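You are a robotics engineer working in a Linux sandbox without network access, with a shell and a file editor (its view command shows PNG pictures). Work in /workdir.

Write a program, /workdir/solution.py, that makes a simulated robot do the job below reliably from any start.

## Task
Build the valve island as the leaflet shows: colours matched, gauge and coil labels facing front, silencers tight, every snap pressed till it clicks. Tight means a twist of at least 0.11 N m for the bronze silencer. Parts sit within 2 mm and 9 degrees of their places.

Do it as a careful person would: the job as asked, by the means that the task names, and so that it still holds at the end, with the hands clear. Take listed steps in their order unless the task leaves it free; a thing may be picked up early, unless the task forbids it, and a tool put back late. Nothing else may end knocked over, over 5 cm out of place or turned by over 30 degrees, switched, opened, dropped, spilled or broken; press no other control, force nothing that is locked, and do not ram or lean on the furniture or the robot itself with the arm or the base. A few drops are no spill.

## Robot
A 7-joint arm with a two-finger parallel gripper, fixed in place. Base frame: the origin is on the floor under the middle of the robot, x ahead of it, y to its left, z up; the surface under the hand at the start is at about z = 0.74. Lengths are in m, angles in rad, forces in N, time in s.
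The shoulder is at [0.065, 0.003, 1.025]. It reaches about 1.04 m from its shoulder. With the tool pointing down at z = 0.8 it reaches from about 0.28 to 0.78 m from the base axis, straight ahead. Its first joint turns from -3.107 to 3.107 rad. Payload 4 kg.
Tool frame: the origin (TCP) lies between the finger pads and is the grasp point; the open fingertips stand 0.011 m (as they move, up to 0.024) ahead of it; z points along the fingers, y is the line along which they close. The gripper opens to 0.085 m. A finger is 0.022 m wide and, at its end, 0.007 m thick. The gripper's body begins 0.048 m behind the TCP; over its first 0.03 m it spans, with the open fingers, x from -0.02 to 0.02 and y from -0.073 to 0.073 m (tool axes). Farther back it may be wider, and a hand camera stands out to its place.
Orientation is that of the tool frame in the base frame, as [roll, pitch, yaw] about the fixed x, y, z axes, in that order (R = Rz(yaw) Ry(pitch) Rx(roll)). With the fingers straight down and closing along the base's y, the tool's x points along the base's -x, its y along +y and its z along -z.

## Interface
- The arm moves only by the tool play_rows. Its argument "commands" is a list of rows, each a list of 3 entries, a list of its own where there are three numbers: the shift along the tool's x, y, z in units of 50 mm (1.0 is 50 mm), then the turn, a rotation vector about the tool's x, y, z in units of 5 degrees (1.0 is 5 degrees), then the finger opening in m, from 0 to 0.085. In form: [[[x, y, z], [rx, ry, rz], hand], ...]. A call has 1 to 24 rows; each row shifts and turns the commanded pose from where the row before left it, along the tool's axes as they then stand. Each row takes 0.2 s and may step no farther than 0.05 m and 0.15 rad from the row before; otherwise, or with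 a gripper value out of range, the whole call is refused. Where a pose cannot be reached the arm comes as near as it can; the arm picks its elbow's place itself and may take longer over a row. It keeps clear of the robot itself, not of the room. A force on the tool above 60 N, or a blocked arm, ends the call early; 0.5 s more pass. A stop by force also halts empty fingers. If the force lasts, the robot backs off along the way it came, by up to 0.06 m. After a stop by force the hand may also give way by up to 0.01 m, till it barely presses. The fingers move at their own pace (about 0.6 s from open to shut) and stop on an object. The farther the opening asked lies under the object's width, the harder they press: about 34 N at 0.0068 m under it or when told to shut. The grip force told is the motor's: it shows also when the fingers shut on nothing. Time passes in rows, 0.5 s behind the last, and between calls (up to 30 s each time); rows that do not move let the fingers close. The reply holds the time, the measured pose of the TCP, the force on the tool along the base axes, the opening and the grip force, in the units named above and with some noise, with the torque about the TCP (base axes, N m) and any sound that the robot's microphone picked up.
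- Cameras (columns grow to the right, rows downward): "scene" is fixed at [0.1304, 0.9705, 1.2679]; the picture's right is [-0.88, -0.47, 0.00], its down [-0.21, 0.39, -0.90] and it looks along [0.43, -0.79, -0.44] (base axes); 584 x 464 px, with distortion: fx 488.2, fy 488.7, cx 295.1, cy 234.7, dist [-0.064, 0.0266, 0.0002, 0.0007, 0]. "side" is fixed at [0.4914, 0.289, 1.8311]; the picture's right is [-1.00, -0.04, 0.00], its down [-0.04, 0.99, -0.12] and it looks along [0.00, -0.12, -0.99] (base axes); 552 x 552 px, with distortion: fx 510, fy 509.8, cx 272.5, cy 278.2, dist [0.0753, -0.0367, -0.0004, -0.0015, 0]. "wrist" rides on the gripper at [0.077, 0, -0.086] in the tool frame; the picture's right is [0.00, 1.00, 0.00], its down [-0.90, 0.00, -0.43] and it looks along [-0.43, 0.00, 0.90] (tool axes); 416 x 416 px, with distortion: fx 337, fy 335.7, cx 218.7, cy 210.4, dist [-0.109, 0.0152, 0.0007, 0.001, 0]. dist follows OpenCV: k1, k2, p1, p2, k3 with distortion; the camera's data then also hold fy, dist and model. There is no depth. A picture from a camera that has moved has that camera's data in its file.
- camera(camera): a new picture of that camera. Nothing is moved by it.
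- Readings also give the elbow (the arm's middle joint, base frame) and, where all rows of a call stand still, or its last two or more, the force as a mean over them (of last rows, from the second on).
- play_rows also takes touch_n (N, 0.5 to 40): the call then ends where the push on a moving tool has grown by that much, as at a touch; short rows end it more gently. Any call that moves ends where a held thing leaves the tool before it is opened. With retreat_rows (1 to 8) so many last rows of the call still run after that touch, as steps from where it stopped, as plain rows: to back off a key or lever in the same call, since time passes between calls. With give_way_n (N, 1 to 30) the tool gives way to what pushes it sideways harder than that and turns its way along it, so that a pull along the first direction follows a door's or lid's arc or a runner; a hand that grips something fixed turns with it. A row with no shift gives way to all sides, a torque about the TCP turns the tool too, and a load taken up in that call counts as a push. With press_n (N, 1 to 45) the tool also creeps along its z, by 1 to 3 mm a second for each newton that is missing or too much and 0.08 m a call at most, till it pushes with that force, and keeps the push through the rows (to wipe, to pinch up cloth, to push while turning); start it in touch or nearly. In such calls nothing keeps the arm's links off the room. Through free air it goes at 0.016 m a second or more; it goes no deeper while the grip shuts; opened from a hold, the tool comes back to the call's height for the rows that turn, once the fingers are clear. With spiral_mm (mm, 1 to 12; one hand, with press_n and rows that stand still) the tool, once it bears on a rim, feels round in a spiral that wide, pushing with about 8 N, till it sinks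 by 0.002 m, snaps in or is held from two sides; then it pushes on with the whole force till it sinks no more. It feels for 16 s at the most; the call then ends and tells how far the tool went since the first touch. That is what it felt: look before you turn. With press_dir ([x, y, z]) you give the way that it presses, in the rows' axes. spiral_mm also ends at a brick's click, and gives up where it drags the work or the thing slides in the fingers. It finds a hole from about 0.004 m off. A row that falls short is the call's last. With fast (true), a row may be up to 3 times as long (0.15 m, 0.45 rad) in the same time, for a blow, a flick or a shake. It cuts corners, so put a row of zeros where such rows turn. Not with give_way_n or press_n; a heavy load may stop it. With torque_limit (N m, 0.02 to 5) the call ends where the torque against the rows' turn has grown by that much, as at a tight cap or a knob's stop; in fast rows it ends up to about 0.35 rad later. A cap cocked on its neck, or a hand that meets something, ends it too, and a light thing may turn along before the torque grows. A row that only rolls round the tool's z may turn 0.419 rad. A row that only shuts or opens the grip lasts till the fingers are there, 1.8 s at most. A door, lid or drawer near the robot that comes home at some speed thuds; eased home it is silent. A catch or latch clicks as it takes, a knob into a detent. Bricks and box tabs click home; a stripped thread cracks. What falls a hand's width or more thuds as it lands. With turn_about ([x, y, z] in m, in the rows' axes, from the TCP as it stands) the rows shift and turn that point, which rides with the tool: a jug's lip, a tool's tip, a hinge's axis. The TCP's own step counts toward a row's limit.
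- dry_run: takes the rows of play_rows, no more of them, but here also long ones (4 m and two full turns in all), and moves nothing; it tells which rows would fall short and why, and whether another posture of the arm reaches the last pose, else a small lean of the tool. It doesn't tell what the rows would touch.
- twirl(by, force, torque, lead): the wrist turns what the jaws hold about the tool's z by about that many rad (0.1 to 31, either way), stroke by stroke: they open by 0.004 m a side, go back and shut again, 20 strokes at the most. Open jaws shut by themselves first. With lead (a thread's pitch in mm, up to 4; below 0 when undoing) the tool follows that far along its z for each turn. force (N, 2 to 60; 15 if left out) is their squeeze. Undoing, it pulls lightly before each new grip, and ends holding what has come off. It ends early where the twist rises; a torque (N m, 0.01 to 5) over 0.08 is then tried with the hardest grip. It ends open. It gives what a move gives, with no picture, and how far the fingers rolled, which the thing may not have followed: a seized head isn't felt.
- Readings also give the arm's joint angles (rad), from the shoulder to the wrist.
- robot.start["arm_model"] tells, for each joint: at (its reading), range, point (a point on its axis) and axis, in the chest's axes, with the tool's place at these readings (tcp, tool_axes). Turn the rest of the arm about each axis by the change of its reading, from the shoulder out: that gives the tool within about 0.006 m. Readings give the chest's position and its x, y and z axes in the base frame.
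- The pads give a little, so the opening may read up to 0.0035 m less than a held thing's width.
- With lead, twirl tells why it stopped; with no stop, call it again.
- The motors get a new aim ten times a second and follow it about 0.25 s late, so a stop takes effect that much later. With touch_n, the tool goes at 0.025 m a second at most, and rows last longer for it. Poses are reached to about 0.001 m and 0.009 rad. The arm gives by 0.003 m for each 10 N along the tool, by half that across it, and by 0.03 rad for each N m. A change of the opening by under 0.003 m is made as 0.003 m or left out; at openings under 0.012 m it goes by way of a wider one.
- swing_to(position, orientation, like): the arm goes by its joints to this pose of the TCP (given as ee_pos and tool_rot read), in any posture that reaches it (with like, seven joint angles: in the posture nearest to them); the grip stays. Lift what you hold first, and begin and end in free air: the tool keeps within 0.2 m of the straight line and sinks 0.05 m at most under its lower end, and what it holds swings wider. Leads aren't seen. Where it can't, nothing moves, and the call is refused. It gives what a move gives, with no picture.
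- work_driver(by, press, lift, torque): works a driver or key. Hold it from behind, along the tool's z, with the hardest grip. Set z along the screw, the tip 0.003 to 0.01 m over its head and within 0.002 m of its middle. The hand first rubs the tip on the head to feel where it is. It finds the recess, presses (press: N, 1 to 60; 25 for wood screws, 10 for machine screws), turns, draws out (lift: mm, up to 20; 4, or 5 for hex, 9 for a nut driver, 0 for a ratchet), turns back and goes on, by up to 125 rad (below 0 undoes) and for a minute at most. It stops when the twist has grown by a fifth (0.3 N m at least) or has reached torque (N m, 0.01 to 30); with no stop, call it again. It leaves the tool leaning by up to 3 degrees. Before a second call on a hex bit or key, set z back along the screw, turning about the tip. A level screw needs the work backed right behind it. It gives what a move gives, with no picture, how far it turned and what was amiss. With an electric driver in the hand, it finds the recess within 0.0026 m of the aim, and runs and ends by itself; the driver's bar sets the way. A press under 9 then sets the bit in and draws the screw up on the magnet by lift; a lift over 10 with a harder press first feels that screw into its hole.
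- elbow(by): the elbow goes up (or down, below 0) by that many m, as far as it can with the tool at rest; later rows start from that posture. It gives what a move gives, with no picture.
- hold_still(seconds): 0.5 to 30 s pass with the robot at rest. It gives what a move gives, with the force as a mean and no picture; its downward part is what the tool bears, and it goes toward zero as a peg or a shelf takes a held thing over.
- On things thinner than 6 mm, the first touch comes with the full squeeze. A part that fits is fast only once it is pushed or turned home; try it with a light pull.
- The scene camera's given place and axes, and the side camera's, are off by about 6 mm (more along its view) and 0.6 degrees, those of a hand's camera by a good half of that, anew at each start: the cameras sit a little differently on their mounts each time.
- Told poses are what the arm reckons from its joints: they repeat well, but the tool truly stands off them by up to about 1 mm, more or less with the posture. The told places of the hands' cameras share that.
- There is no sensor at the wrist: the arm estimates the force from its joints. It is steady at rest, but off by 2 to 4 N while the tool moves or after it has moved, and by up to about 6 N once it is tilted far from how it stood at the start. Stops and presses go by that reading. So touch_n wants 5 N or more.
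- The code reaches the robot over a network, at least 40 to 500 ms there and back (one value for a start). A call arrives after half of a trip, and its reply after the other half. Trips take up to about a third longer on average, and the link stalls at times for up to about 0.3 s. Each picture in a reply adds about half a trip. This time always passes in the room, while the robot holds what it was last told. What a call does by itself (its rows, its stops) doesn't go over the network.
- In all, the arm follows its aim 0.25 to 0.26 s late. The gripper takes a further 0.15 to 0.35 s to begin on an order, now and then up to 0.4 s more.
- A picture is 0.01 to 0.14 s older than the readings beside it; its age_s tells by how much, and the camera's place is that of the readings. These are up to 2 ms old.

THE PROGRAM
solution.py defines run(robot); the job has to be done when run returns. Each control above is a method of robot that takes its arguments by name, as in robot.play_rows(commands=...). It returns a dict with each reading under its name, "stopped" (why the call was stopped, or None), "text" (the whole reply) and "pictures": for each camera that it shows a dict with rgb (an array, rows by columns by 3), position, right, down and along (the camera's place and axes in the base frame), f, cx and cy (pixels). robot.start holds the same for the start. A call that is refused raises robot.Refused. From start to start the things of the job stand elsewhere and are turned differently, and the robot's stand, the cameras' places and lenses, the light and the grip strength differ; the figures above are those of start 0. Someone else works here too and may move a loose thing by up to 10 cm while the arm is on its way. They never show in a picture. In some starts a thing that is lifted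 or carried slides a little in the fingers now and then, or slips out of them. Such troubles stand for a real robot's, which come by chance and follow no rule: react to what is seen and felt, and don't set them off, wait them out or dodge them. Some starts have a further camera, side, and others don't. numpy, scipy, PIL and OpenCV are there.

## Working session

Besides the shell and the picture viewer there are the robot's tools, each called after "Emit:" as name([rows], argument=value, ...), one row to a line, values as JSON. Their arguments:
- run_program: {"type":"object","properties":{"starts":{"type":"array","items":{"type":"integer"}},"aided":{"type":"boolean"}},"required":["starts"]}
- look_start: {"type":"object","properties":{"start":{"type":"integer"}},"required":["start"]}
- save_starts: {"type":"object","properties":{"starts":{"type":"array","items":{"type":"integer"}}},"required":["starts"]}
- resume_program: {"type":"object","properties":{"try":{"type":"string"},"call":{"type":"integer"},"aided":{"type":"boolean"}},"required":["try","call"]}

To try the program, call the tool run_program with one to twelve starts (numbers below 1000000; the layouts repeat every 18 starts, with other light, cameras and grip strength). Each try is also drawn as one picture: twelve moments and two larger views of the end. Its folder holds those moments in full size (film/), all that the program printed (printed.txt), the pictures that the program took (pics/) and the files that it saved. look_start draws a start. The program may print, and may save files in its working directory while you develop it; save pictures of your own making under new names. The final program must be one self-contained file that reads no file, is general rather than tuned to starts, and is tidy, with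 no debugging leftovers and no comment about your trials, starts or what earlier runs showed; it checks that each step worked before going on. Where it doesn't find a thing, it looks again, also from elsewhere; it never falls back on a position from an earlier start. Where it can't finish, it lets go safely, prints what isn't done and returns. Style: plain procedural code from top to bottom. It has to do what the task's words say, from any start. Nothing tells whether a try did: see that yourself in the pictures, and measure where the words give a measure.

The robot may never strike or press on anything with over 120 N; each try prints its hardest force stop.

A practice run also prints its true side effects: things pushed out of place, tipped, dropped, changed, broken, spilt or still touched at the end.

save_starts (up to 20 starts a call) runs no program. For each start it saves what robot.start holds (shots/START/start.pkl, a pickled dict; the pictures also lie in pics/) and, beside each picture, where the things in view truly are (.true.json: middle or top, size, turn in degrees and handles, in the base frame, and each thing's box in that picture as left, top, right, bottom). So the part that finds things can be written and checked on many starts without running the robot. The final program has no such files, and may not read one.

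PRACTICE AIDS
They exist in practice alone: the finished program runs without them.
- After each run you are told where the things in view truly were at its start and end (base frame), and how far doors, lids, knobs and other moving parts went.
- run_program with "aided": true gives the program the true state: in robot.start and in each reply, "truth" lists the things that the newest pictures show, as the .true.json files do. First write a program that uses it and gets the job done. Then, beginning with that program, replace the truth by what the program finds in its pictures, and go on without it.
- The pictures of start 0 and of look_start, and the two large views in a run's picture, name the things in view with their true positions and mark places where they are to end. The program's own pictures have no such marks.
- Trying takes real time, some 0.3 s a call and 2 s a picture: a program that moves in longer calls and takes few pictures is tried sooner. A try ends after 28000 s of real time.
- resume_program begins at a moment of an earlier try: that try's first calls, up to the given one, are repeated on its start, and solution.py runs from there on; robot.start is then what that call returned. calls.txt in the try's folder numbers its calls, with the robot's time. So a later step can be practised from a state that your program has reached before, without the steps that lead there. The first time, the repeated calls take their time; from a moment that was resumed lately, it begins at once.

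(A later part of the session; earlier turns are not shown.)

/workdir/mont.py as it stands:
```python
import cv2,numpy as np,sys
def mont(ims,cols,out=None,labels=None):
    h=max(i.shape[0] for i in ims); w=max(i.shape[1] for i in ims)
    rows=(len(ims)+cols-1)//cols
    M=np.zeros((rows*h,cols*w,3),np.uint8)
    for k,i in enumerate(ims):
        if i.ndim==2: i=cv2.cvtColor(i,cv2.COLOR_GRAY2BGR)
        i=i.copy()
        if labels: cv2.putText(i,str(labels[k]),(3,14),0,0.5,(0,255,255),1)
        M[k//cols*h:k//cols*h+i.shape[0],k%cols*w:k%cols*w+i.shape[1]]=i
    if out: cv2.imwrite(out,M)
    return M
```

View /workdir/v/side0.png

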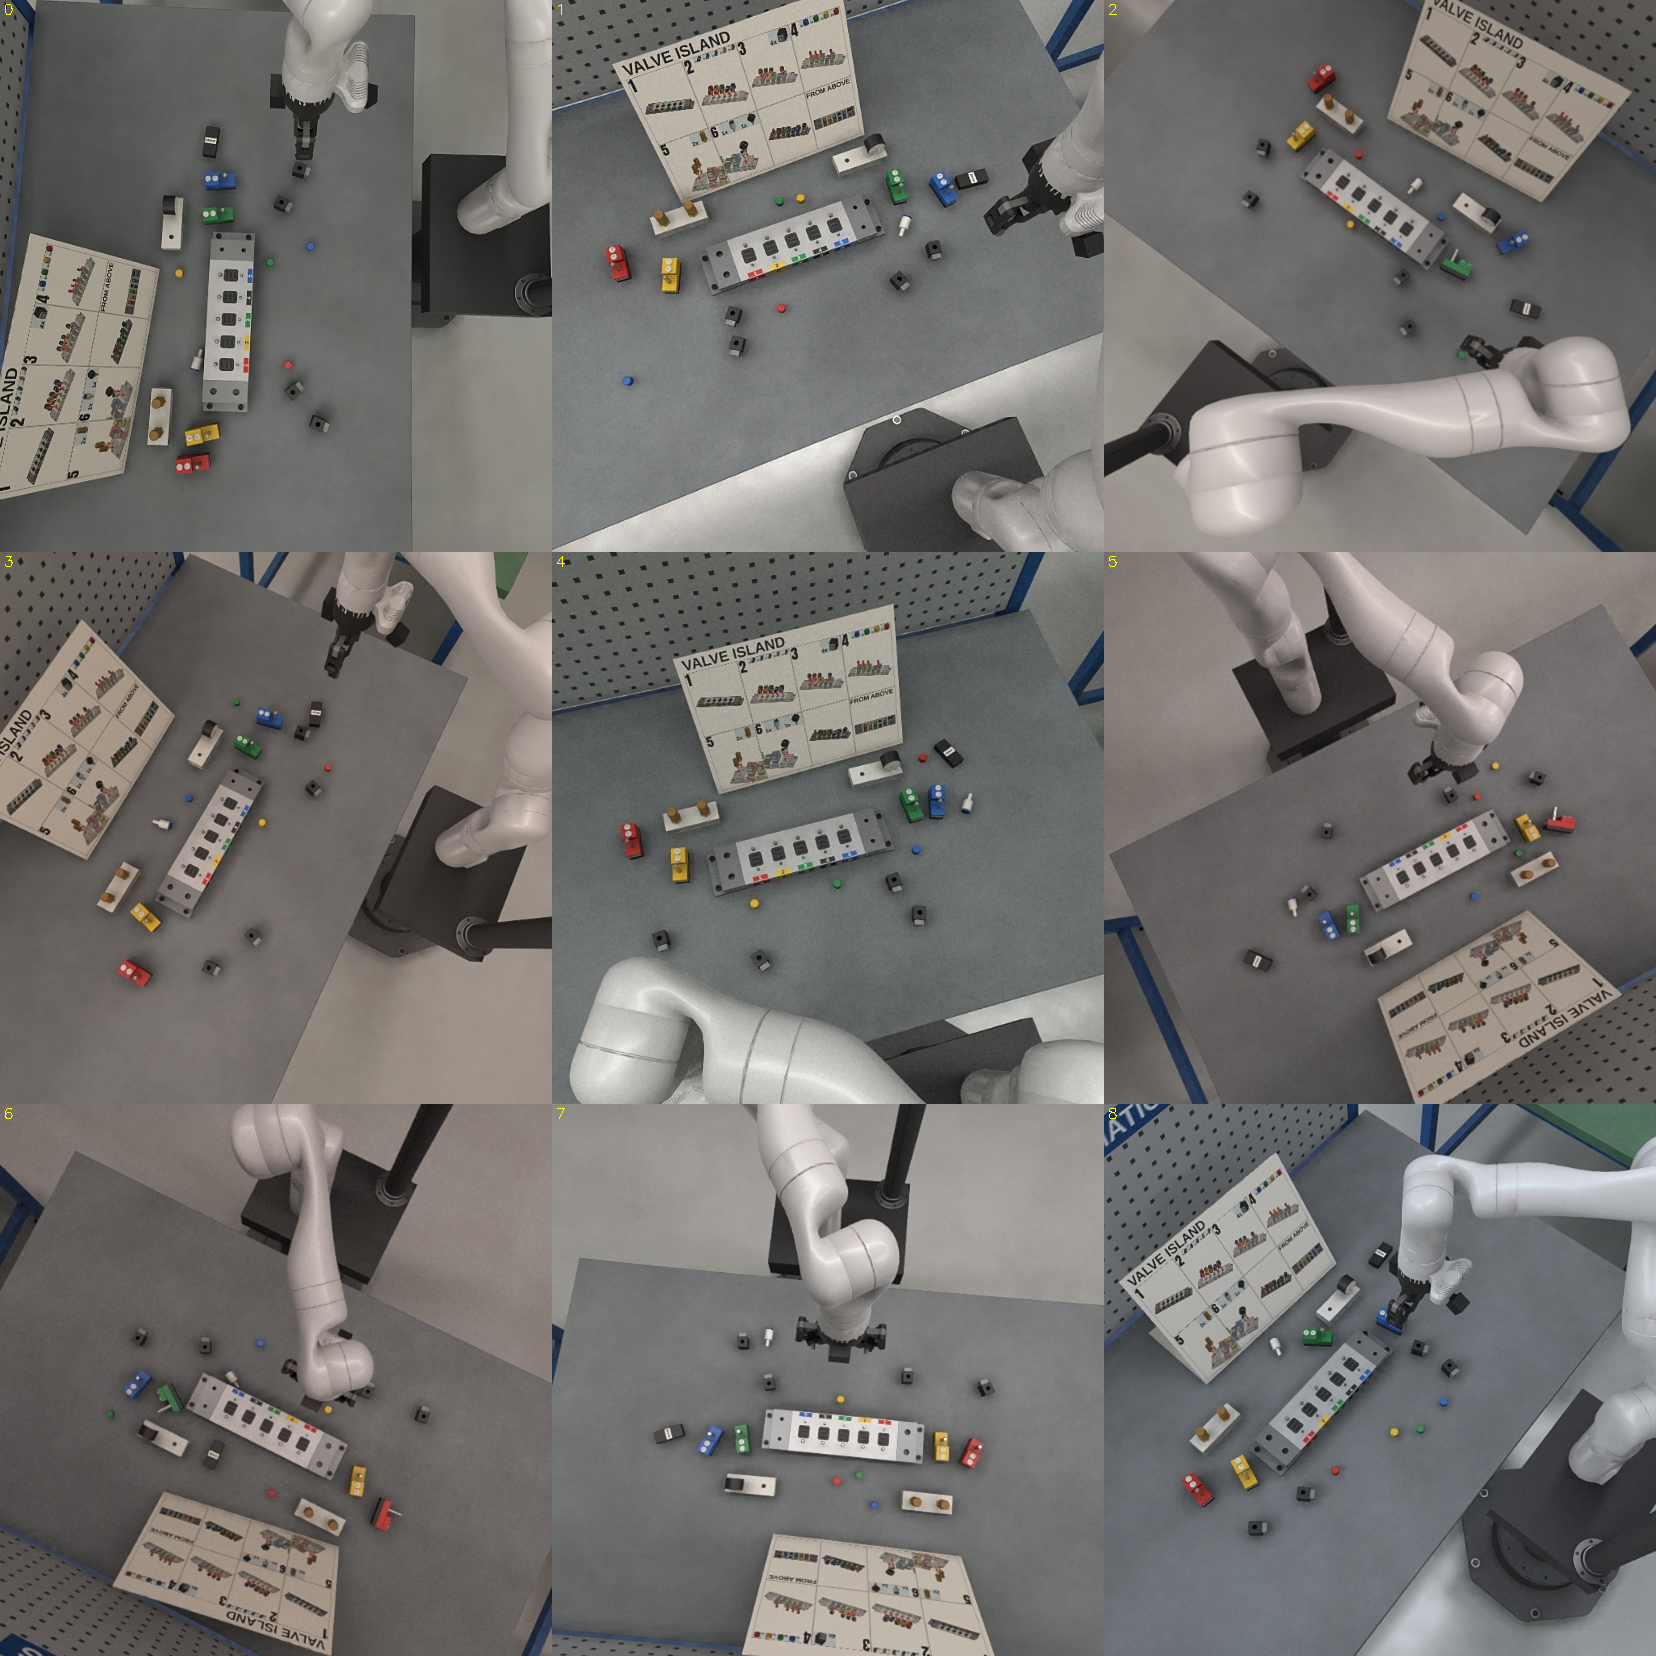

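View /workdir/v/side1.png

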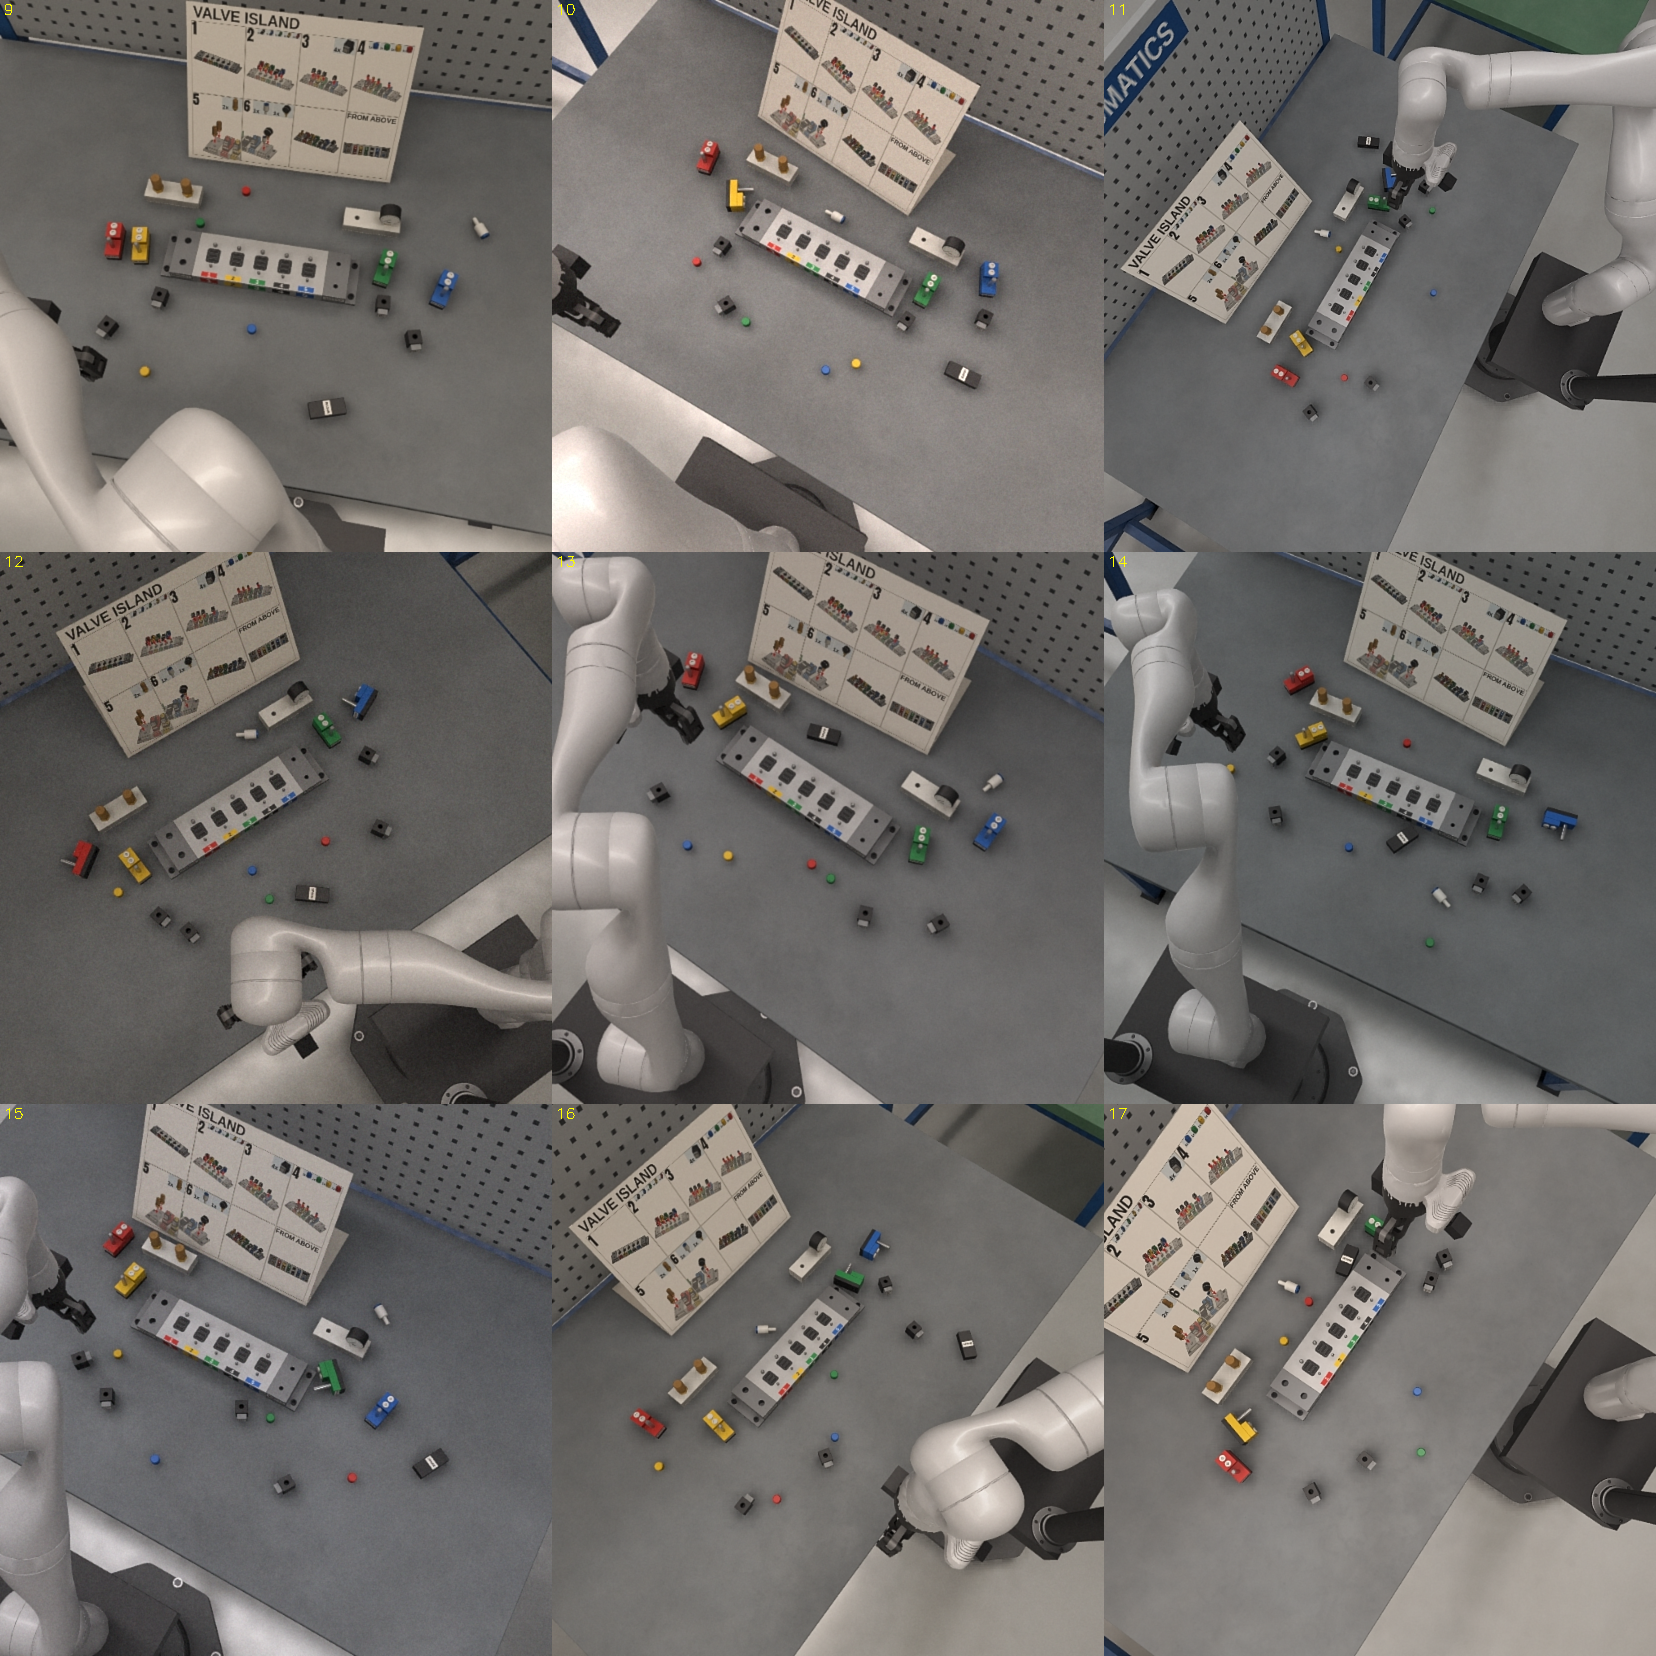

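```bash
cd /workdir; python3 - <<'E'
import json,pickle
for s in range(18):
    T={}
    for c in ['scene','side','wrist']:
        for t in json.load(open(f'/workdir/shots/{s}/pics/000_{c}.true.json'))['things']:
            T[(t['name'],tuple(t.get('centre',t.get('top',[]))))]=t
    print('---',s,len(T))
    for k in sorted(T):
        t=T[k]
        if 'cap' in t['name'] and t['tilt']==0: 
            continue
        print('  ',t['name'],t.get('centre'),t['yaw'],t['tilt'],t['foot_top_z'],{a:b for a,b in t.items() if a not in ('name','centre','yaw','tilt','foot_top_z','box','size')} or '')
E
```

```text
--- 0 16
   black blanking plate [0.644, -0.137, 0.748] 174.0 0 [0.74, 0.757] 
   black solenoid coil [0.391, 0.455, 0.754] -109.0 0 [0.74, 0.768] 
   black solenoid coil [0.444, -0.078, 0.754] -105.0 0 [0.74, 0.768] 
   black solenoid coil [0.444, 0.389, 0.754] -49.0 0 [0.74, 0.768] 
   black solenoid coil [0.481, -0.001, 0.754] -113.0 0 [0.74, 0.768] 
   blue clamp valve [0.619, -0.047, 0.769] -85.0 0 [0.74, 0.799] 
   bronze silencer [0.715, 0.42, 0.78] -90.0 0 [0.756, 0.805] 
   bronze silencer [0.715, 0.48, 0.78] -90.0 0 [0.756, 0.805] 
   green clamp valve [0.62, 0.028, 0.769] -81.0 0 [0.74, 0.799] 
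   pressure gauge [0.715, 0.02, 0.781] -90.0 0 [0.747, 0.815] 
   red clamp valve [0.642, 0.539, 0.769] -82.0 0 [0.74, 0.799] 
   yellow clamp valve [0.626, 0.482, 0.769] -76.0 0 [0.74, 0.799] 
--- 1 16
   black blanking plate [0.637, -0.255, 0.748] -5.0 0 [0.74, 0.757] 
   black solenoid coil [0.472, 0.323, 0.754] -122.0 0 [0.74, 0.768] 
   black solenoid coil [0.479, -0.025, 0.754] -71.0 0 [0.74, 0.768] 
   black solenoid coil [0.516, -0.115, 0.754] -98.0 0 [0.74, 0.768] 
   black solenoid coil [0.53, 0.312, 0.754] -126.0 0 [0.74, 0.768] 
   blue clamp valve [0.633, -0.187, 0.769] -81.0 0 [0.74, 0.799] 
   bronze silencer [0.765, 0.32, 0.78] -90.0 0 [0.756, 0.805] 
   bronze silencer [0.765, 0.38, 0.78] -90.0 0 [0.756, 0.805] 
   green clamp valve [0.673, -0.097, 0.769] -96.0 0 [0.74, 0.799] 
   pressure gauge [0.765, -0.08, 0.781] -90.0 0 [0.747, 0.815] 
   red clamp valve [0.714, 0.491, 0.769] -93.0 0 [0.74, 0.799] 
   yellow clamp valve [0.653, 0.401, 0.769] -111.0 0 [0.74, 0.799] 
--- 2 16
   black blanking plate [0.652, -0.321, 0.748] -161.0 0 [0.74, 0.757] 
   black solenoid coil [0.455, -0.129, 0.754] -107.0 0 [0.74, 0.768] 
   black solenoid coil [0.473, 0.343, 0.754] -90.0 0 [0.74, 0.768] 
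   black solenoid coil [0.54, -0.048, 0.754] -101.0 0 [0.74, 0.768] 
   black solenoid coil [0.59, 0.394, 0.754] -66.0 0 [0.74, 0.768] 
   blue clamp valve [0.759, -0.208, 0.769] -119.0 0 [0.74, 0.799] 
   bronze silencer [0.765, 0.27, 0.78] -90.0 0 [0.756, 0.805] 
   bronze silencer [0.765, 0.33, 0.78] -90.0 0 [0.756, 0.805] 
   green clamp valve [0.645, -0.135, 0.754] -172.0 90 [0.74, 0.768] 
   pressure gauge [0.765, -0.13, 0.781] -90.0 0 [0.747, 0.815] 
   red clamp valve [0.809, 0.389, 0.769] -105.0 0 [0.74, 0.799] 
   yellow clamp valve [0.665, 0.34, 0.769] -99.0 0 [0.74, 0.799] 
--- 3 16
   black blanking plate [0.511, -0.163, 0.748] 21.0 0 [0.74, 0.757] 
   black solenoid coil [0.39, 0.408, 0.754] -108.0 0 [0.74, 0.768] 
   black solenoid coil [0.424, 0.026, 0.754] -110.0 0 [0.74, 0.768] 
   black solenoid coil [0.439, 0.508, 0.754] -87.0 0 [0.74, 0.768] 
   black solenoid coil [0.516, -0.096, 0.754] -82.0 0 [0.74, 0.768] 
   blue clamp valve [0.607, -0.092, 0.769] -80.0 0 [0.74, 0.799] 
   bronze silencer [0.715, 0.42, 0.78] -90.0 0 [0.756, 0.805] 
   bronze silencer [0.715, 0.48, 0.78] -90.0 0 [0.756, 0.805] 
   green clamp valve [0.621, 0.002, 0.769] -95.0 0 [0.74, 0.799] 
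   pressure gauge [0.715, 0.02, 0.781] -90.0 0 [0.747, 0.815] 
   red clamp valve [0.582, 0.591, 0.769] -94.0 0 [0.74, 0.799] 
   yellow clamp valve [0.623, 0.479, 0.769] -105.0 0 [0.74, 0.799] 
--- 4 16
   black blanking plate [0.72, -0.171, 0.748] 112.0 0 [0.74, 0.757] 
   black solenoid coil [0.39, 0.327, 0.754] -69.0 0 [0.74, 0.768] 
   black solenoid coil [0.392, 0.012, 0.754] -110.0 0 [0.74, 0.768] 
   black solenoid coil [0.467, 0.037, 0.754] -88.0 0 [0.74, 0.768] 
   black solenoid coil [0.476, 0.501, 0.754] -84.0 0 [0.74, 0.768] 
   blue clamp valve [0.612, -0.104, 0.769] -107.0 0 [0.74, 0.799] 
   bronze silencer [0.715, 0.37, 0.78] -90.0 0 [0.756, 0.805] 
   bronze silencer [0.715, 0.43, 0.78] -90.0 0 [0.756, 0.805] 
   green clamp valve [0.619, -0.05, 0.769] -87.0 0 [0.74, 0.799] 
   pressure gauge [0.715, -0.03, 0.781] -90.0 0 [0.747, 0.815] 
   red clamp valve [0.694, 0.525, 0.769] -90.0 0 [0.74, 0.799] 
   yellow clamp valve [0.617, 0.441, 0.769] -99.0 0 [0.74, 0.799] 
--- 5 16
   black blanking plate [0.598, -0.39, 0.748] 128.0 0 [0.74, 0.757] 
   black solenoid coil [0.397, -0.103, 0.754] -125.0 0 [0.74, 0.768] 
   black solenoid coil [0.459, 0.21, 0.754] -87.0 0 [0.74, 0.768] 
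   black solenoid coil [0.512, -0.211, 0.754] -73.0 0 [0.74, 0.768] 
   black solenoid coil [0.521, 0.419, 0.754] -51.0 0 [0.74, 0.768] 
   blue clamp valve [0.604, -0.202, 0.769] -90.0 0 [0.74, 0.799] 
   bronze silencer [0.715, 0.27, 0.78] -90.0 0 [0.756, 0.805] 
   bronze silencer [0.715, 0.33, 0.78] -90.0 0 [0.756, 0.805] 
   green clamp valve [0.616, -0.144, 0.769] -115.0 0 [0.74, 0.799] 
   pressure gauge [0.715, -0.13, 0.781] -90.0 0 [0.747, 0.815] 
   red clamp valve [0.638, 0.417, 0.754] -40.0 90 [0.74, 0.768] 
   yellow clamp valve [0.62, 0.335, 0.769] -91.0 0 [0.74, 0.799] 
--- 6 16
   black blanking plate [0.698, 0.07, 0.748] -87.0 0 [0.74, 0.757] 
   black solenoid coil [0.4, 0.46, 0.754] -81.0 0 [0.74, 0.768] 
   black solenoid coil [0.406, 0.323, 0.754] -87.0 0 [0.74, 0.768] 
   black solenoid coil [0.48, -0.061, 0.754] -65.0 0 [0.74, 0.768] 
   black solenoid coil [0.53, -0.206, 0.754] -94.0 0 [0.74, 0.768] 
   blue clamp valve [0.631, -0.16, 0.769] -102.0 0 [0.74, 0.799] 
   bronze silencer [0.715, 0.32, 0.78] -90.0 0 [0.756, 0.805] 
   bronze silencer [0.715, 0.38, 0.78] -90.0 0 [0.756, 0.805] 
   green clamp valve [0.636, -0.084, 0.754] 142.0 90 [0.74, 0.768] 
   pressure gauge [0.715, -0.08, 0.781] -90.0 0 [0.747, 0.815] 
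   red clamp valve [0.644, 0.487, 0.754] -88.0 90 [0.74, 0.768] 
   yellow clamp valve [0.604, 0.391, 0.769] -75.0 0 [0.74, 0.799] 
--- 7 16
   black blanking plate [0.618, -0.305, 0.748] 24.0 0 [0.74, 0.757] 
   black solenoid coil [0.379, -0.163, 0.754] -83.0 0 [0.74, 0.768] 
   black solenoid coil [0.427, 0.24, 0.754] -87.0 0 [0.74, 0.768] 
   black solenoid coil [0.438, 0.425, 0.754] -64.0 0 [0.74, 0.768] 
   black solenoid coil [0.475, -0.088, 0.754] -76.0 0 [0.74, 0.768] 
   blue clamp valve [0.625, -0.205, 0.769] -111.0 0 [0.74, 0.799] 
   bronze silencer [0.715, 0.27, 0.78] -90.0 0 [0.756, 0.805] 
   bronze silencer [0.715, 0.33, 0.78] -90.0 0 [0.756, 0.805] 
   green clamp valve [0.614, -0.133, 0.769] -75.0 0 [0.74, 0.799] 
   pressure gauge [0.715, -0.13, 0.781] -90.0 0 [0.747, 0.815] 
   red clamp valve [0.596, 0.396, 0.769] -113.0 0 [0.74, 0.799] 
   yellow clamp valve [0.587, 0.326, 0.769] -88.0 0 [0.74, 0.799] 
--- 8 16
   black blanking plate [0.724, -0.115, 0.748] -174.0 0 [0.74, 0.757] 
   black solenoid coil [0.412, 0.022, 0.754] -100.0 0 [0.74, 0.768] 
   black solenoid coil [0.472, 0.435, 0.754] -55.0 0 [0.74, 0.768] 
   black solenoid coil [0.495, 0.024, 0.754] -70.0 0 [0.74, 0.768] 
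   black solenoid coil [0.5, 0.546, 0.754] -49.0 0 [0.74, 0.768] 
   blue clamp valve [0.588, 0.013, 0.769] -80.0 0 [0.74, 0.799] 
   bronze silencer [0.715, 0.42, 0.78] -90.0 0 [0.756, 0.805] 
   bronze silencer [0.715, 0.48, 0.78] -90.0 0 [0.756, 0.805] 
   green clamp valve [0.691, 0.15, 0.769] -53.0 0 [0.74, 0.799] 
   pressure gauge [0.715, 0.02, 0.781] -90.0 0 [0.747, 0.815] 
   red clamp valve [0.648, 0.567, 0.769] -99.0 0 [0.74, 0.799] 
   yellow clamp valve [0.599, 0.482, 0.769] -110.0 0 [0.74, 0.799] 
--- 9 16
   black blanking plate [0.338, -0.01, 0.748] -162.0 0 [0.74, 0.757] 
   black solenoid coil [0.417, 0.407, 0.754] -114.0 0 [0.74, 0.768] 
   black solenoid coil [0.483, -0.15, 0.754] -76.0 0 [0.74, 0.768] 
   black solenoid coil [0.488, 0.326, 0.754] -96.0 0 [0.74, 0.768] 
   black solenoid coil [0.541, -0.088, 0.754] -88.0 0 [0.74, 0.768] 
   blue clamp valve [0.592, -0.197, 0.769] -107.0 0 [0.74, 0.799] 
   bronze silencer [0.715, 0.32, 0.78] -90.0 0 [0.756, 0.805] 
   bronze silencer [0.715, 0.38, 0.78] -90.0 0 [0.756, 0.805] 
   green clamp valve [0.617, -0.085, 0.769] -101.0 0 [0.74, 0.799] 
   pressure gauge [0.715, -0.08, 0.781] -90.0 0 [0.747, 0.815] 
   red clamp valve [0.59, 0.438, 0.769] -84.0 0 [0.74, 0.799] 
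   yellow clamp valve [0.588, 0.386, 0.769] -80.0 0 [0.74, 0.799] 
--- 10 16
   black blanking plate [0.501, -0.158, 0.748] -177.0 0 [0.74, 0.757] 
   black solenoid coil [0.391, 0.315, 0.754] -117.0 0 [0.74, 0.768] 
   black solenoid coil [0.495, 0.391, 0.754] -93.0 0 [0.74, 0.768] 
   black solenoid coil [0.539, -0.015, 0.754] -98.0 0 [0.74, 0.768] 
   black solenoid coil [0.618, -0.148, 0.754] -88.0 0 [0.74, 0.768] 
   blue clamp valve [0.702, -0.123, 0.769] -69.0 0 [0.74, 0.799] 
   bronze silencer [0.715, 0.37, 0.78] -90.0 0 [0.756, 0.805] 
   bronze silencer [0.715, 0.43, 0.78] -90.0 0 [0.756, 0.805] 
   green clamp valve [0.619, -0.024, 0.769] -92.0 0 [0.74, 0.799] 
   pressure gauge [0.715, -0.03, 0.781] -90.0 0 [0.747, 0.815] 
   red clamp valve [0.66, 0.532, 0.769] -77.0 0 [0.74, 0.799] 
   yellow clamp valve [0.618, 0.422, 0.754] 120.0 90 [0.74, 0.768] 
--- 11 16
   black blanking plate [0.759, -0.199, 0.748] 113.0 0 [0.74, 0.757] 
   black solenoid coil [0.41, 0.417, 0.754] -102.0 0 [0.74, 0.768] 
   black solenoid coil [0.511, 0.552, 0.754] -110.0 0 [0.74, 0.768] 
   black solenoid coil [0.539, -0.146, 0.754] -99.0 0 [0.74, 0.768] 
   black solenoid coil [0.54, -0.022, 0.754] -109.0 0 [0.74, 0.768] 
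   blue clamp valve [0.636, -0.124, 0.754] 33.0 90 [0.74, 0.768] 
   bronze silencer [0.715, 0.37, 0.78] -90.0 0 [0.756, 0.805] 
   bronze silencer [0.715, 0.43, 0.78] -90.0 0 [0.756, 0.805] 
   green clamp valve [0.634, -0.036, 0.769] -71.0 0 [0.74, 0.799] 
   pressure gauge [0.715, -0.03, 0.781] -90.0 0 [0.747, 0.815] 
   red clamp valve [0.616, 0.505, 0.769] -91.0 0 [0.74, 0.799] 
   yellow clamp valve [0.622, 0.415, 0.769] -115.0 0 [0.74, 0.799] 
--- 12 16
   black blanking plate [0.411, 0.177, 0.748] 141.0 0 [0.74, 0.757] 
   black solenoid coil [0.442, -0.011, 0.754] -60.0 0 [0.74, 0.768] 
   black solenoid coil [0.476, 0.412, 0.754] -81.0 0 [0.74, 0.768] 
   black solenoid coil [0.533, 0.442, 0.754] -75.0 0 [0.74, 0.768] 
   black solenoid coil [0.581, -0.081, 0.754] -64.0 0 [0.74, 0.768] 
   blue clamp valve [0.698, -0.136, 0.754] -156.0 90 [0.74, 0.768] 
   bronze silencer [0.765, 0.37, 0.78] -90.0 0 [0.756, 0.805] 
   bronze silencer [0.765, 0.43, 0.78] -90.0 0 [0.756, 0.805] 
   green clamp valve [0.675, -0.041, 0.769] -90.0 0 [0.74, 0.799] 
   pressure gauge [0.765, -0.03, 0.781] -90.0 0 [0.747, 0.815] 
   red clamp valve [0.724, 0.516, 0.754] -145.0 90 [0.74, 0.768] 
   yellow clamp valve [0.646, 0.432, 0.769] -85.0 0 [0.74, 0.799] 
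--- 13 16
   black blanking plate [0.706, 0.144, 0.748] 19.0 0 [0.74, 0.757] 
   black solenoid coil [0.417, 0.333, 0.754] -113.0 0 [0.74, 0.768] 
   black solenoid coil [0.445, -0.129, 0.754] -69.0 0 [0.74, 0.768] 
   black solenoid coil [0.509, -0.246, 0.754] -116.0 0 [0.74, 0.768] 
   black solenoid coil [0.578, 0.43, 0.754] -91.0 0 [0.74, 0.768] 
   blue clamp valve [0.714, -0.232, 0.769] -92.0 0 [0.74, 0.799] 
   bronze silencer [0.715, 0.27, 0.78] -90.0 0 [0.756, 0.805] 
   bronze silencer [0.715, 0.33, 0.78] -90.0 0 [0.756, 0.805] 
   green clamp valve [0.617, -0.138, 0.769] -68.0 0 [0.74, 0.799] 
   pressure gauge [0.715, -0.13, 0.781] -90.0 0 [0.747, 0.815] 
   red clamp valve [0.665, 0.44, 0.769] -68.0 0 [0.74, 0.799] 
   yellow clamp valve [0.632, 0.323, 0.769] -110.0 0 [0.74, 0.799] 
--- 14 16
   black blanking plate [0.546, -0.112, 0.748] -119.0 0 [0.74, 0.757] 
   black solenoid coil [0.478, 0.148, 0.754] -54.0 0 [0.74, 0.768] 
   black solenoid coil [0.521, -0.294, 0.754] -90.0 0 [0.74, 0.768] 
   black solenoid coil [0.535, -0.376, 0.754] -114.0 0 [0.74, 0.768] 
   black solenoid coil [0.601, 0.213, 0.754] -108.0 0 [0.74, 0.768] 
   blue clamp valve [0.708, -0.395, 0.754] 5.0 90 [0.74, 0.768] 
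   bronze silencer [0.765, 0.12, 0.78] -90.0 0 [0.756, 0.805] 
   bronze silencer [0.765, 0.18, 0.78] -90.0 0 [0.756, 0.805] 
   green clamp valve [0.66, -0.278, 0.769] -82.0 0 [0.74, 0.799] 
   pressure gauge [0.765, -0.28, 0.781] -90.0 0 [0.747, 0.815] 
   red clamp valve [0.792, 0.255, 0.769] -123.0 0 [0.74, 0.799] 
   yellow clamp valve [0.678, 0.166, 0.769] -130.0 0 [0.74, 0.799] 
--- 15 16
   black blanking plate [0.62, -0.412, 0.748] -119.0 0 [0.74, 0.757] 
   black solenoid coil [0.435, 0.191, 0.754] -58.0 0 [0.74, 0.768] 
   black solenoid coil [0.45, -0.189, 0.754] -122.0 0 [0.74, 0.768] 
   black solenoid coil [0.481, 0.277, 0.754] 51.0 0 [0.74, 0.768] 
   black solenoid coil [0.538, -0.049, 0.754] -60.0 0 [0.74, 0.768] 
   blue clamp valve [0.666, -0.285, 0.769] -103.0 0 [0.74, 0.799] 
   bronze silencer [0.765, 0.22, 0.78] -90.0 0 [0.756, 0.805] 
   bronze silencer [0.765, 0.28, 0.78] -90.0 0 [0.756, 0.805] 
   green clamp valve [0.674, -0.162, 0.754] -49.0 90 [0.74, 0.768] 
   pressure gauge [0.765, -0.18, 0.781] -90.0 0 [0.747, 0.815] 
   red clamp valve [0.74, 0.358, 0.769] -98.0 0 [0.74, 0.799] 
   yellow clamp valve [0.671, 0.286, 0.769] -99.0 0 [0.74, 0.799] 
--- 16 16
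   black blanking plate [0.3, -0.053, 0.748] -131.0 0 [0.74, 0.757] 
   black solenoid coil [0.382, 0.35, 0.754] -121.0 0 [0.74, 0.768] 
   black solenoid coil [0.409, -0.005, 0.754] -99.0 0 [0.74, 0.768] 
   black solenoid coil [0.451, 0.523, 0.754] 2.0 0 [0.74, 0.768] 
   black solenoid coil [0.531, -0.057, 0.754] -122.0 0 [0.74, 0.768] 
   blue clamp valve [0.613, -0.129, 0.754] 7.0 90 [0.74, 0.768] 
   bronze silencer [0.715, 0.37, 0.78] -90.0 0 [0.756, 0.805] 
   bronze silencer [0.715, 0.43, 0.78] -90.0 0 [0.756, 0.805] 
   green clamp valve [0.612, -0.027, 0.754] 101.0 90 [0.74, 0.768] 
   pressure gauge [0.715, -0.03, 0.781] -90.0 0 [0.747, 0.815] 
   red clamp valve [0.72, 0.527, 0.769] -85.0 0 [0.74, 0.799] 
   yellow clamp valve [0.6, 0.439, 0.769] -96.0 0 [0.74, 0.799] 
--- 17 16
   black blanking plate [0.657, 0.061, 0.748] -167.0 0 [0.74, 0.757] 
   black solenoid coil [0.387, 0.381, 0.754] -97.0 0 [0.74, 0.768] 
   black solenoid coil [0.439, 0.492, 0.754] -117.0 0 [0.74, 0.768] 
   black solenoid coil [0.487, 0.004, 0.754] -165.0 0 [0.74, 0.768] 
   black solenoid coil [0.488, -0.054, 0.754] -123.0 0 [0.74, 0.768] 
   blue clamp valve [0.641, -0.11, 0.769] -120.0 0 [0.74, 0.799] 
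   bronze silencer [0.715, 0.37, 0.78] -90.0 0 [0.756, 0.805] 
   bronze silencer [0.715, 0.43, 0.78] -90.0 0 [0.756, 0.805] 
   green clamp valve [0.633, -0.029, 0.769] -90.0 0 [0.74, 0.799] 
   pressure gauge [0.715, -0.03, 0.781] -90.0 0 [0.747, 0.815] 
   red clamp valve [0.597, 0.536, 0.769] -99.0 0 [0.74, 0.799] 
   yellow clamp valve [0.631, 0.458, 0.754] 73.0 90 [0.74, 0.768] 
```

```bash
cd /workdir; python3 -c "
from mont import *
a=cv2.imread('shots/9/pics/000_side.png'); b=cv2.imread('shots/9/pics/000_scene.png')
mont([cv2.resize(a,None,fx=1.5,fy=1.5,interpolation=cv2.INTER_CUBIC),cv2.resize(b,None,fx=1.5,fy=1.5,interpolation=cv2.INTER_CUBIC)],2,'v/a.png')"
```

```text
(no output)
```

View /workdir/v/a.png

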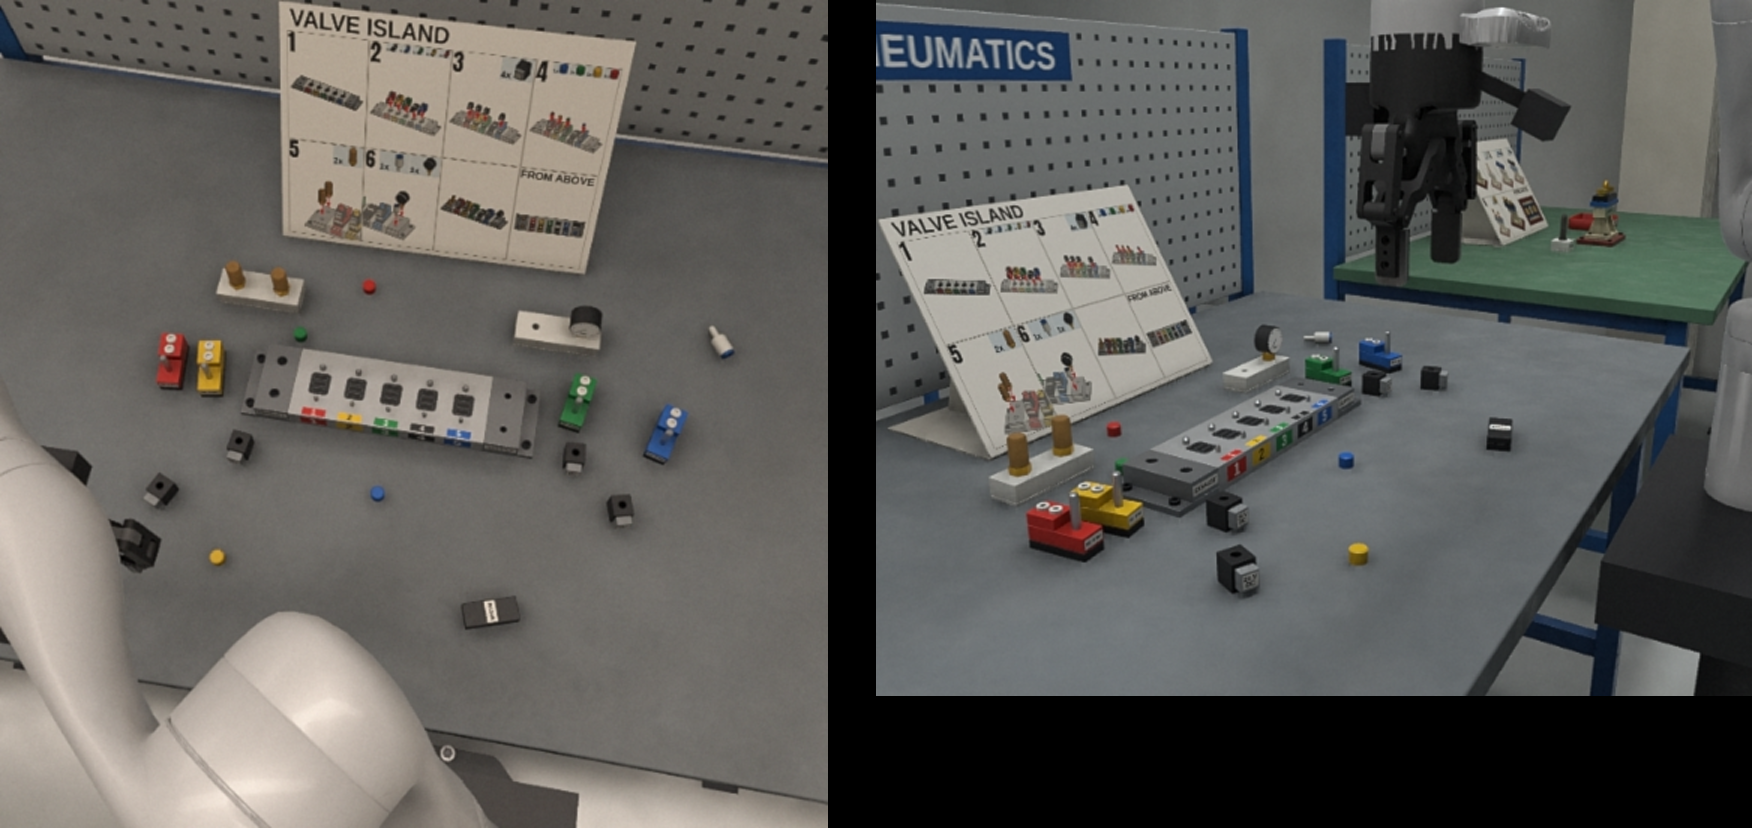

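```bash
cd /workdir; cat > camlib.py <<'E'
import numpy as np,cv2,pickle,json
def load(s): return pickle.load(open(f'/workdir/shots/{s}/start.pkl','rb'))
def loadpic(png):
    p=json.load(open(png[:-4]+'.json'))
    for k in ('position','right','down','along','dist'): p[k]=np.array(p[k],float)
    p['rgb']=cv2.imread(png)[:,:,::-1].copy()
    return p
def K(p): return np.array([[p['f'],0,p['cx']],[0,p['fy'],p['cy']],[0,0,1.]])
def Rc(p): return np.array([p['right'],p['down'],p['along']])
def ray(p,uv):
    n=cv2.undistortPoints(np.array(uv,float).reshape(-1,1,2),K(p),np.array(p['dist'],float)).reshape(-1,2)
    d=np.c_[n,np.ones(len(n))]@Rc(p)
    return d/np.linalg.norm(d,axis=1)[:,None]
def onz(p,uv,z):
    d=ray(p,uv); o=np.array(p['position'])
    return o+d*((z-o[2])/d[:,2])[:,None]
def proj(p,X):
    X=np.array(X,float).reshape(-1,3)
    c=(X-p['position'])@Rc(p).T
    return cv2.projectPoints(c,np.zeros(3),np.zeros(3),K(p),np.array(p['dist'],float))[0].reshape(-1,2)
def tri(obs):
    A=np.zeros((3,3));b=np.zeros(3)
    for p,uv in obs:
        d=ray(p,uv)[0];M=np.eye(3)-np.outer(d,d);A+=M;b+=M@p['position']
    return np.linalg.solve(A,b)
E
python3 - <<'E'
from camlib import *
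d=load(9);a=d['pictures']['side'];b=d['pictures']['scene']
for u,v in [((280,2),(880,219)),((634,41),(1129,185)),((585,272),(1212,364)),((283,236),(991,456))]:
    print(tri([(a,np.array(u)/1.5),(b,(np.array(v)-[876,0])/1.5)]).round(3))
print(onz(a,np.array([[243,415],[530,455],[265,345],[541,385]])/1.5,0.745).round(3))
E
```

```text
[0.956 0.338 1.005]
[ 0.96  -0.077  1.008]
[ 0.815 -0.083  0.744]
[0.804 0.337 0.748]
[[ 0.533  0.331  0.745]
 [ 0.539 -0.038  0.745]
 [ 0.636  0.325  0.745]
 [ 0.637 -0.042  0.745]]
```

```bash
cd /workdir; cat > lib0.py <<'E'
import numpy as np, cv2, json, pickle
from scipy.spatial.transform import Rotation as Rot
DOWN=np.diag([-1.,1.,-1.])
S={}
def rz(a): return Rot.from_euler('z',a).as_matrix()
def ry(a): return Rot.from_euler('y',a).as_matrix()
def rx(a): return Rot.from_euler('x',a).as_matrix()
def note(r):
    S['r']=r
    if 'ee_pos' in r:
        S['p']=np.array(r['ee_pos']); S['R']=Rot.from_euler('xyz',r['tool_rot']).as_matrix()
    return r
def init(robot):
    S['robot']=robot; note(robot.start); S['w']=0.085
def rows_to(p0,R0,p1,R1,w,step=0.04,turn=0.13):
    rv=Rot.from_matrix(R0.T@R1).as_rotvec()
    n=max(1,int(np.ceil(max(np.linalg.norm(p1-p0)/step,np.linalg.norm(rv)/turn))))
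    rows=[];R=R0
    for i in range(n):
        rows.append([(R.T@(p1-p0)/n/0.05).tolist(),(np.degrees(rv/n)/5).tolist(),w])
        R=R@Rot.from_rotvec(rv/n).as_matrix()
    return rows
def go(p,R=None,w=None,step=0.04,turn=0.13,**kw):
    if w is not None: S['w']=w
    R=S['R'] if R is None else R
    rows=rows_to(S['p'],S['R'],np.array(p,float),R,S['w'],step,turn)
    for i in range(0,len(rows),24):
        r=note(S['robot'].play_rows(commands=rows[i:i+24],**kw))
        if r['stopped']: print('STOP',r['stopped']); break
    return r
CAMP=np.array([0.077,0,-0.086]); CAMA=np.array([-0.4322,0,0.9018])
def look(target,R,dist):
    target=np.array(target,float)
    return go(target-R@(CAMA*dist+CAMP),R)
def snap(name='wrist'):
    r=S['robot'].camera(camera=name)
    return r['pictures'][name]
E
cat > body.py <<'E'
def run(robot):
    init(robot)
    r=go([0.55,0.2,1.02],DOWN); print(r['text']); print(r.keys(), r['pictures'].keys())
    r=robot.camera(camera='wrist'); print(r['text'],r.keys())
    o=np.array([0.804,0.337,0.746]); u=np.array([0.008,-0.418,0]); v=np.array([0.149,0,0.26])
    R=ry(-np.radians(34))@DOWN
    for (a,b) in [(0.125,0.68),(0.375,0.68),(0.625,0.68),(0.875,0.68),(0.875,0.28),(0.625,0.28),(0.375,0.28),(0.125,0.28)]:
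        t=o+a*u+b*v
        r=look(t,R,0.165); print(r['t'],r['ee_pos'],r['tool_rot'],r['joint angles'])
        snap()
E
cat lib0.py body.py > solution.py
```

```text
(no output)
```

Emit:
run_program(starts=[9])

```text
start 9: the program ran to its end; ended at 19 s after 18 calls; force stops 0; side effects: none; picture: runs/003_start9/film.png
truly, at the start (base frame, m): black solenoid coil middle [0.417, 0.407, 0.754], turned -114.0 degrees; black solenoid coil middle [0.488, 0.326, 0.754], turned -96.0 degrees; black solenoid coil middle [0.541, -0.088, 0.754], turned -88.0 degrees; black solenoid coil middle [0.483, -0.15, 0.754], turned -76.0 degrees; red clamp valve middle [0.59, 0.438, 0.769], turned -84.0 degrees; red coil cap middle [0.748, 0.209, 0.747], turned -34.0 degrees; yellow clamp valve middle [0.588, 0.386, 0.769], turned -80.0 degrees; yellow coil cap middle [0.35, 0.32, 0.747], turned 32.0 degrees; green clamp valve middle [0.617, -0.085, 0.769], turned -101.0 degrees; green coil cap middle [0.662, 0.286, 0.747], turned 120.0 degrees; blue clamp valve middle [0.592, -0.197, 0.769], turned -107.0 degrees; blue coil cap middle [0.46, 0.146, 0.747], turned -71.0 degrees; black blanking plate middle [0.338, -0.01, 0.748], turned -162.0 degrees; bronze silencer middle [0.715, 0.38, 0.78], turned -90.0 degrees; bronze silencer middle [0.715, 0.32, 0.78], turned -90.0 degrees; pressure gauge middle [0.715, -0.08, 0.781], turned -90.0 degrees
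truly, at the end (base frame, m): black solenoid coil middle [0.417, 0.407, 0.754], turned -114.0 degrees; black solenoid coil middle [0.488, 0.326, 0.754], turned -96.0 degrees; black solenoid coil middle [0.541, -0.088, 0.754], turned -88.0 degrees; black solenoid coil middle [0.483, -0.15, 0.754], turned -76.0 degrees; red clamp valve middle [0.59, 0.438, 0.769], turned -84.0 degrees; red coil cap middle [0.748, 0.209, 0.747], turned -34.0 degrees; yellow clamp valve middle [0.588, 0.386, 0.769], turned -80.0 degrees; yellow coil cap middle [0.35, 0.32, 0.747], turned 32.0 degrees; green clamp valve middle [0.617, -0.085, 0.769], turned -101.0 degrees; green coil cap middle [0.662, 0.286, 0.747], turned 120.0 degrees; blue clamp valve middle [0.592, -0.197, 0.769], turned -107.0 degrees; blue coil cap middle [0.46, 0.146, 0.747], turned -71.0 degrees; black blanking plate middle [0.338, -0.01, 0.748], turned -162.0 degrees; bronze silencer middle [0.715, 0.38, 0.78], turned -90.0 degrees; bronze silencer middle [0.715, 0.32, 0.78], turned -90.0 degrees; pressure gauge middle [0.715, -0.08, 0.781], turned -90.0 degrees
t: 2.2
ee_pos: [0.5499, 0.1999, 1.0205]
tool_rot: [3.138, -0.003, -3.14]
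ft_force: [0.7, -0.4, 0.1]
ft_torque: [-0.03, 0.03, 0.07]
width: 0.0851
finger_force: 0.1
joint angles: [0.445, 0.548, 0.113, 1.196, -0.063, 1.401, 2.806]
elbow: [0.2609, 0.0901, 1.3841]
joints allow a turn about the tool's z of: [6.283, -0.349]
chest position: [-0.0001, 0.0002, 1.0251]
chest axes: [[1.0, 0.0, 0.0], [0.0, 1.0, 0.0], [0.0, 0.0, 1.0]]
dict_keys(['stopped', 'text', 't', 'ee_pos', 'tool_rot', 'ft_force', 'ft_torque', 'width', 'finger_force', 'joint angles', 'elbow', "joints allow a turn about the tool's z of", 'chest position', 'chest axes', 'pictures']) dict_keys([])
taken dict_keys(['stopped', 'text', 'taken', 'pictures'])
5.3 [0.8758, 0.2844, 0.9782] [-3.135, 0.594, -3.14] [0.429, 1.23, 0.23, 0.113, 0.014, 1.257, 2.728]
7.8 [0.8784, 0.1815, 0.9766] [3.136, 0.599, 3.138] [0.318, 1.004, 0.168, 0.628, 0.009, 0.935, 2.866]
9.5 [0.8798, 0.0748, 0.9797] [-3.136, 0.594, -3.135] [0.155, 0.935, 0.124, 0.759, -0.049, 0.86, 3.058]
11.8 [0.8819, -0.0284, 0.9779] [3.14, 0.588, 3.138] [-0.14, 0.955, -0.288, 0.752, 0.276, 0.869, 3.065]
13.4 [0.8223, -0.028, 0.8744] [3.14, 0.597, 3.14] [-0.234, 0.908, -0.372, 1.246, 0.553, 0.466, 2.801]
14.9 [0.8209, 0.0746, 0.8742] [-3.14, 0.597, 3.14] [-0.003, 0.897, -0.262, 1.236, 0.586, 0.487, 2.59]
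17.3 [0.8178, 0.1797, 0.8735] [-3.138, 0.588, -3.133] [0.197, 0.937, -0.211, 1.131, 0.606, 0.583, 2.447]
19.0 [0.8159, 0.285, 0.8745] [3.135, 0.592, 3.137] [0.393, 1.019, -0.148, 0.935, 0.569, 0.712, 2.356]
```

```bash
cd /workdir; ls runs/003_start9 runs/003_start9/pics; cat runs/003_start9/calls.txt | cut -c1-200 | head -5; python3 -c "
from mont import *
import glob
f=sorted(glob.glob('runs/003_start9/pics/*wrist.png'))[-8:]
f=f[:4]+f[:3:-1]
ims=[cv2.resize(cv2.imread(x)[::-1,::-1],None,fx=2,fy=2,interpolation=cv2.INTER_CUBIC)[100:] for x in f]
mont(ims[:4],2,'v/a.png');mont(ims[4:],2,'v/b.png')"
```

```text
runs/003_start9:
calls.txt
film
film.png
pics
printed.txt
solution.py

runs/003_start9/pics:
000_scene.json
000_scene.png
000_side.json
000_side.png
000_wrist.json
000_wrist.png
002_wrist.json
002_wrist.png
005_wrist.json
005_wrist.png
007_wrist.json
007_wrist.png
009_wrist.json
009_wrist.png
012_wrist.json
012_wrist.png
014_wrist.json
014_wrist.png
016_wrist.json
016_wrist.png
019_wrist.json
019_wrist.png
021_wrist.json
021_wrist.png
1 2.2 s play_rows
2 2.4 s camera
3 5.3 s play_rows
4 5.5 s camera
5 7.8 s play_rows
```

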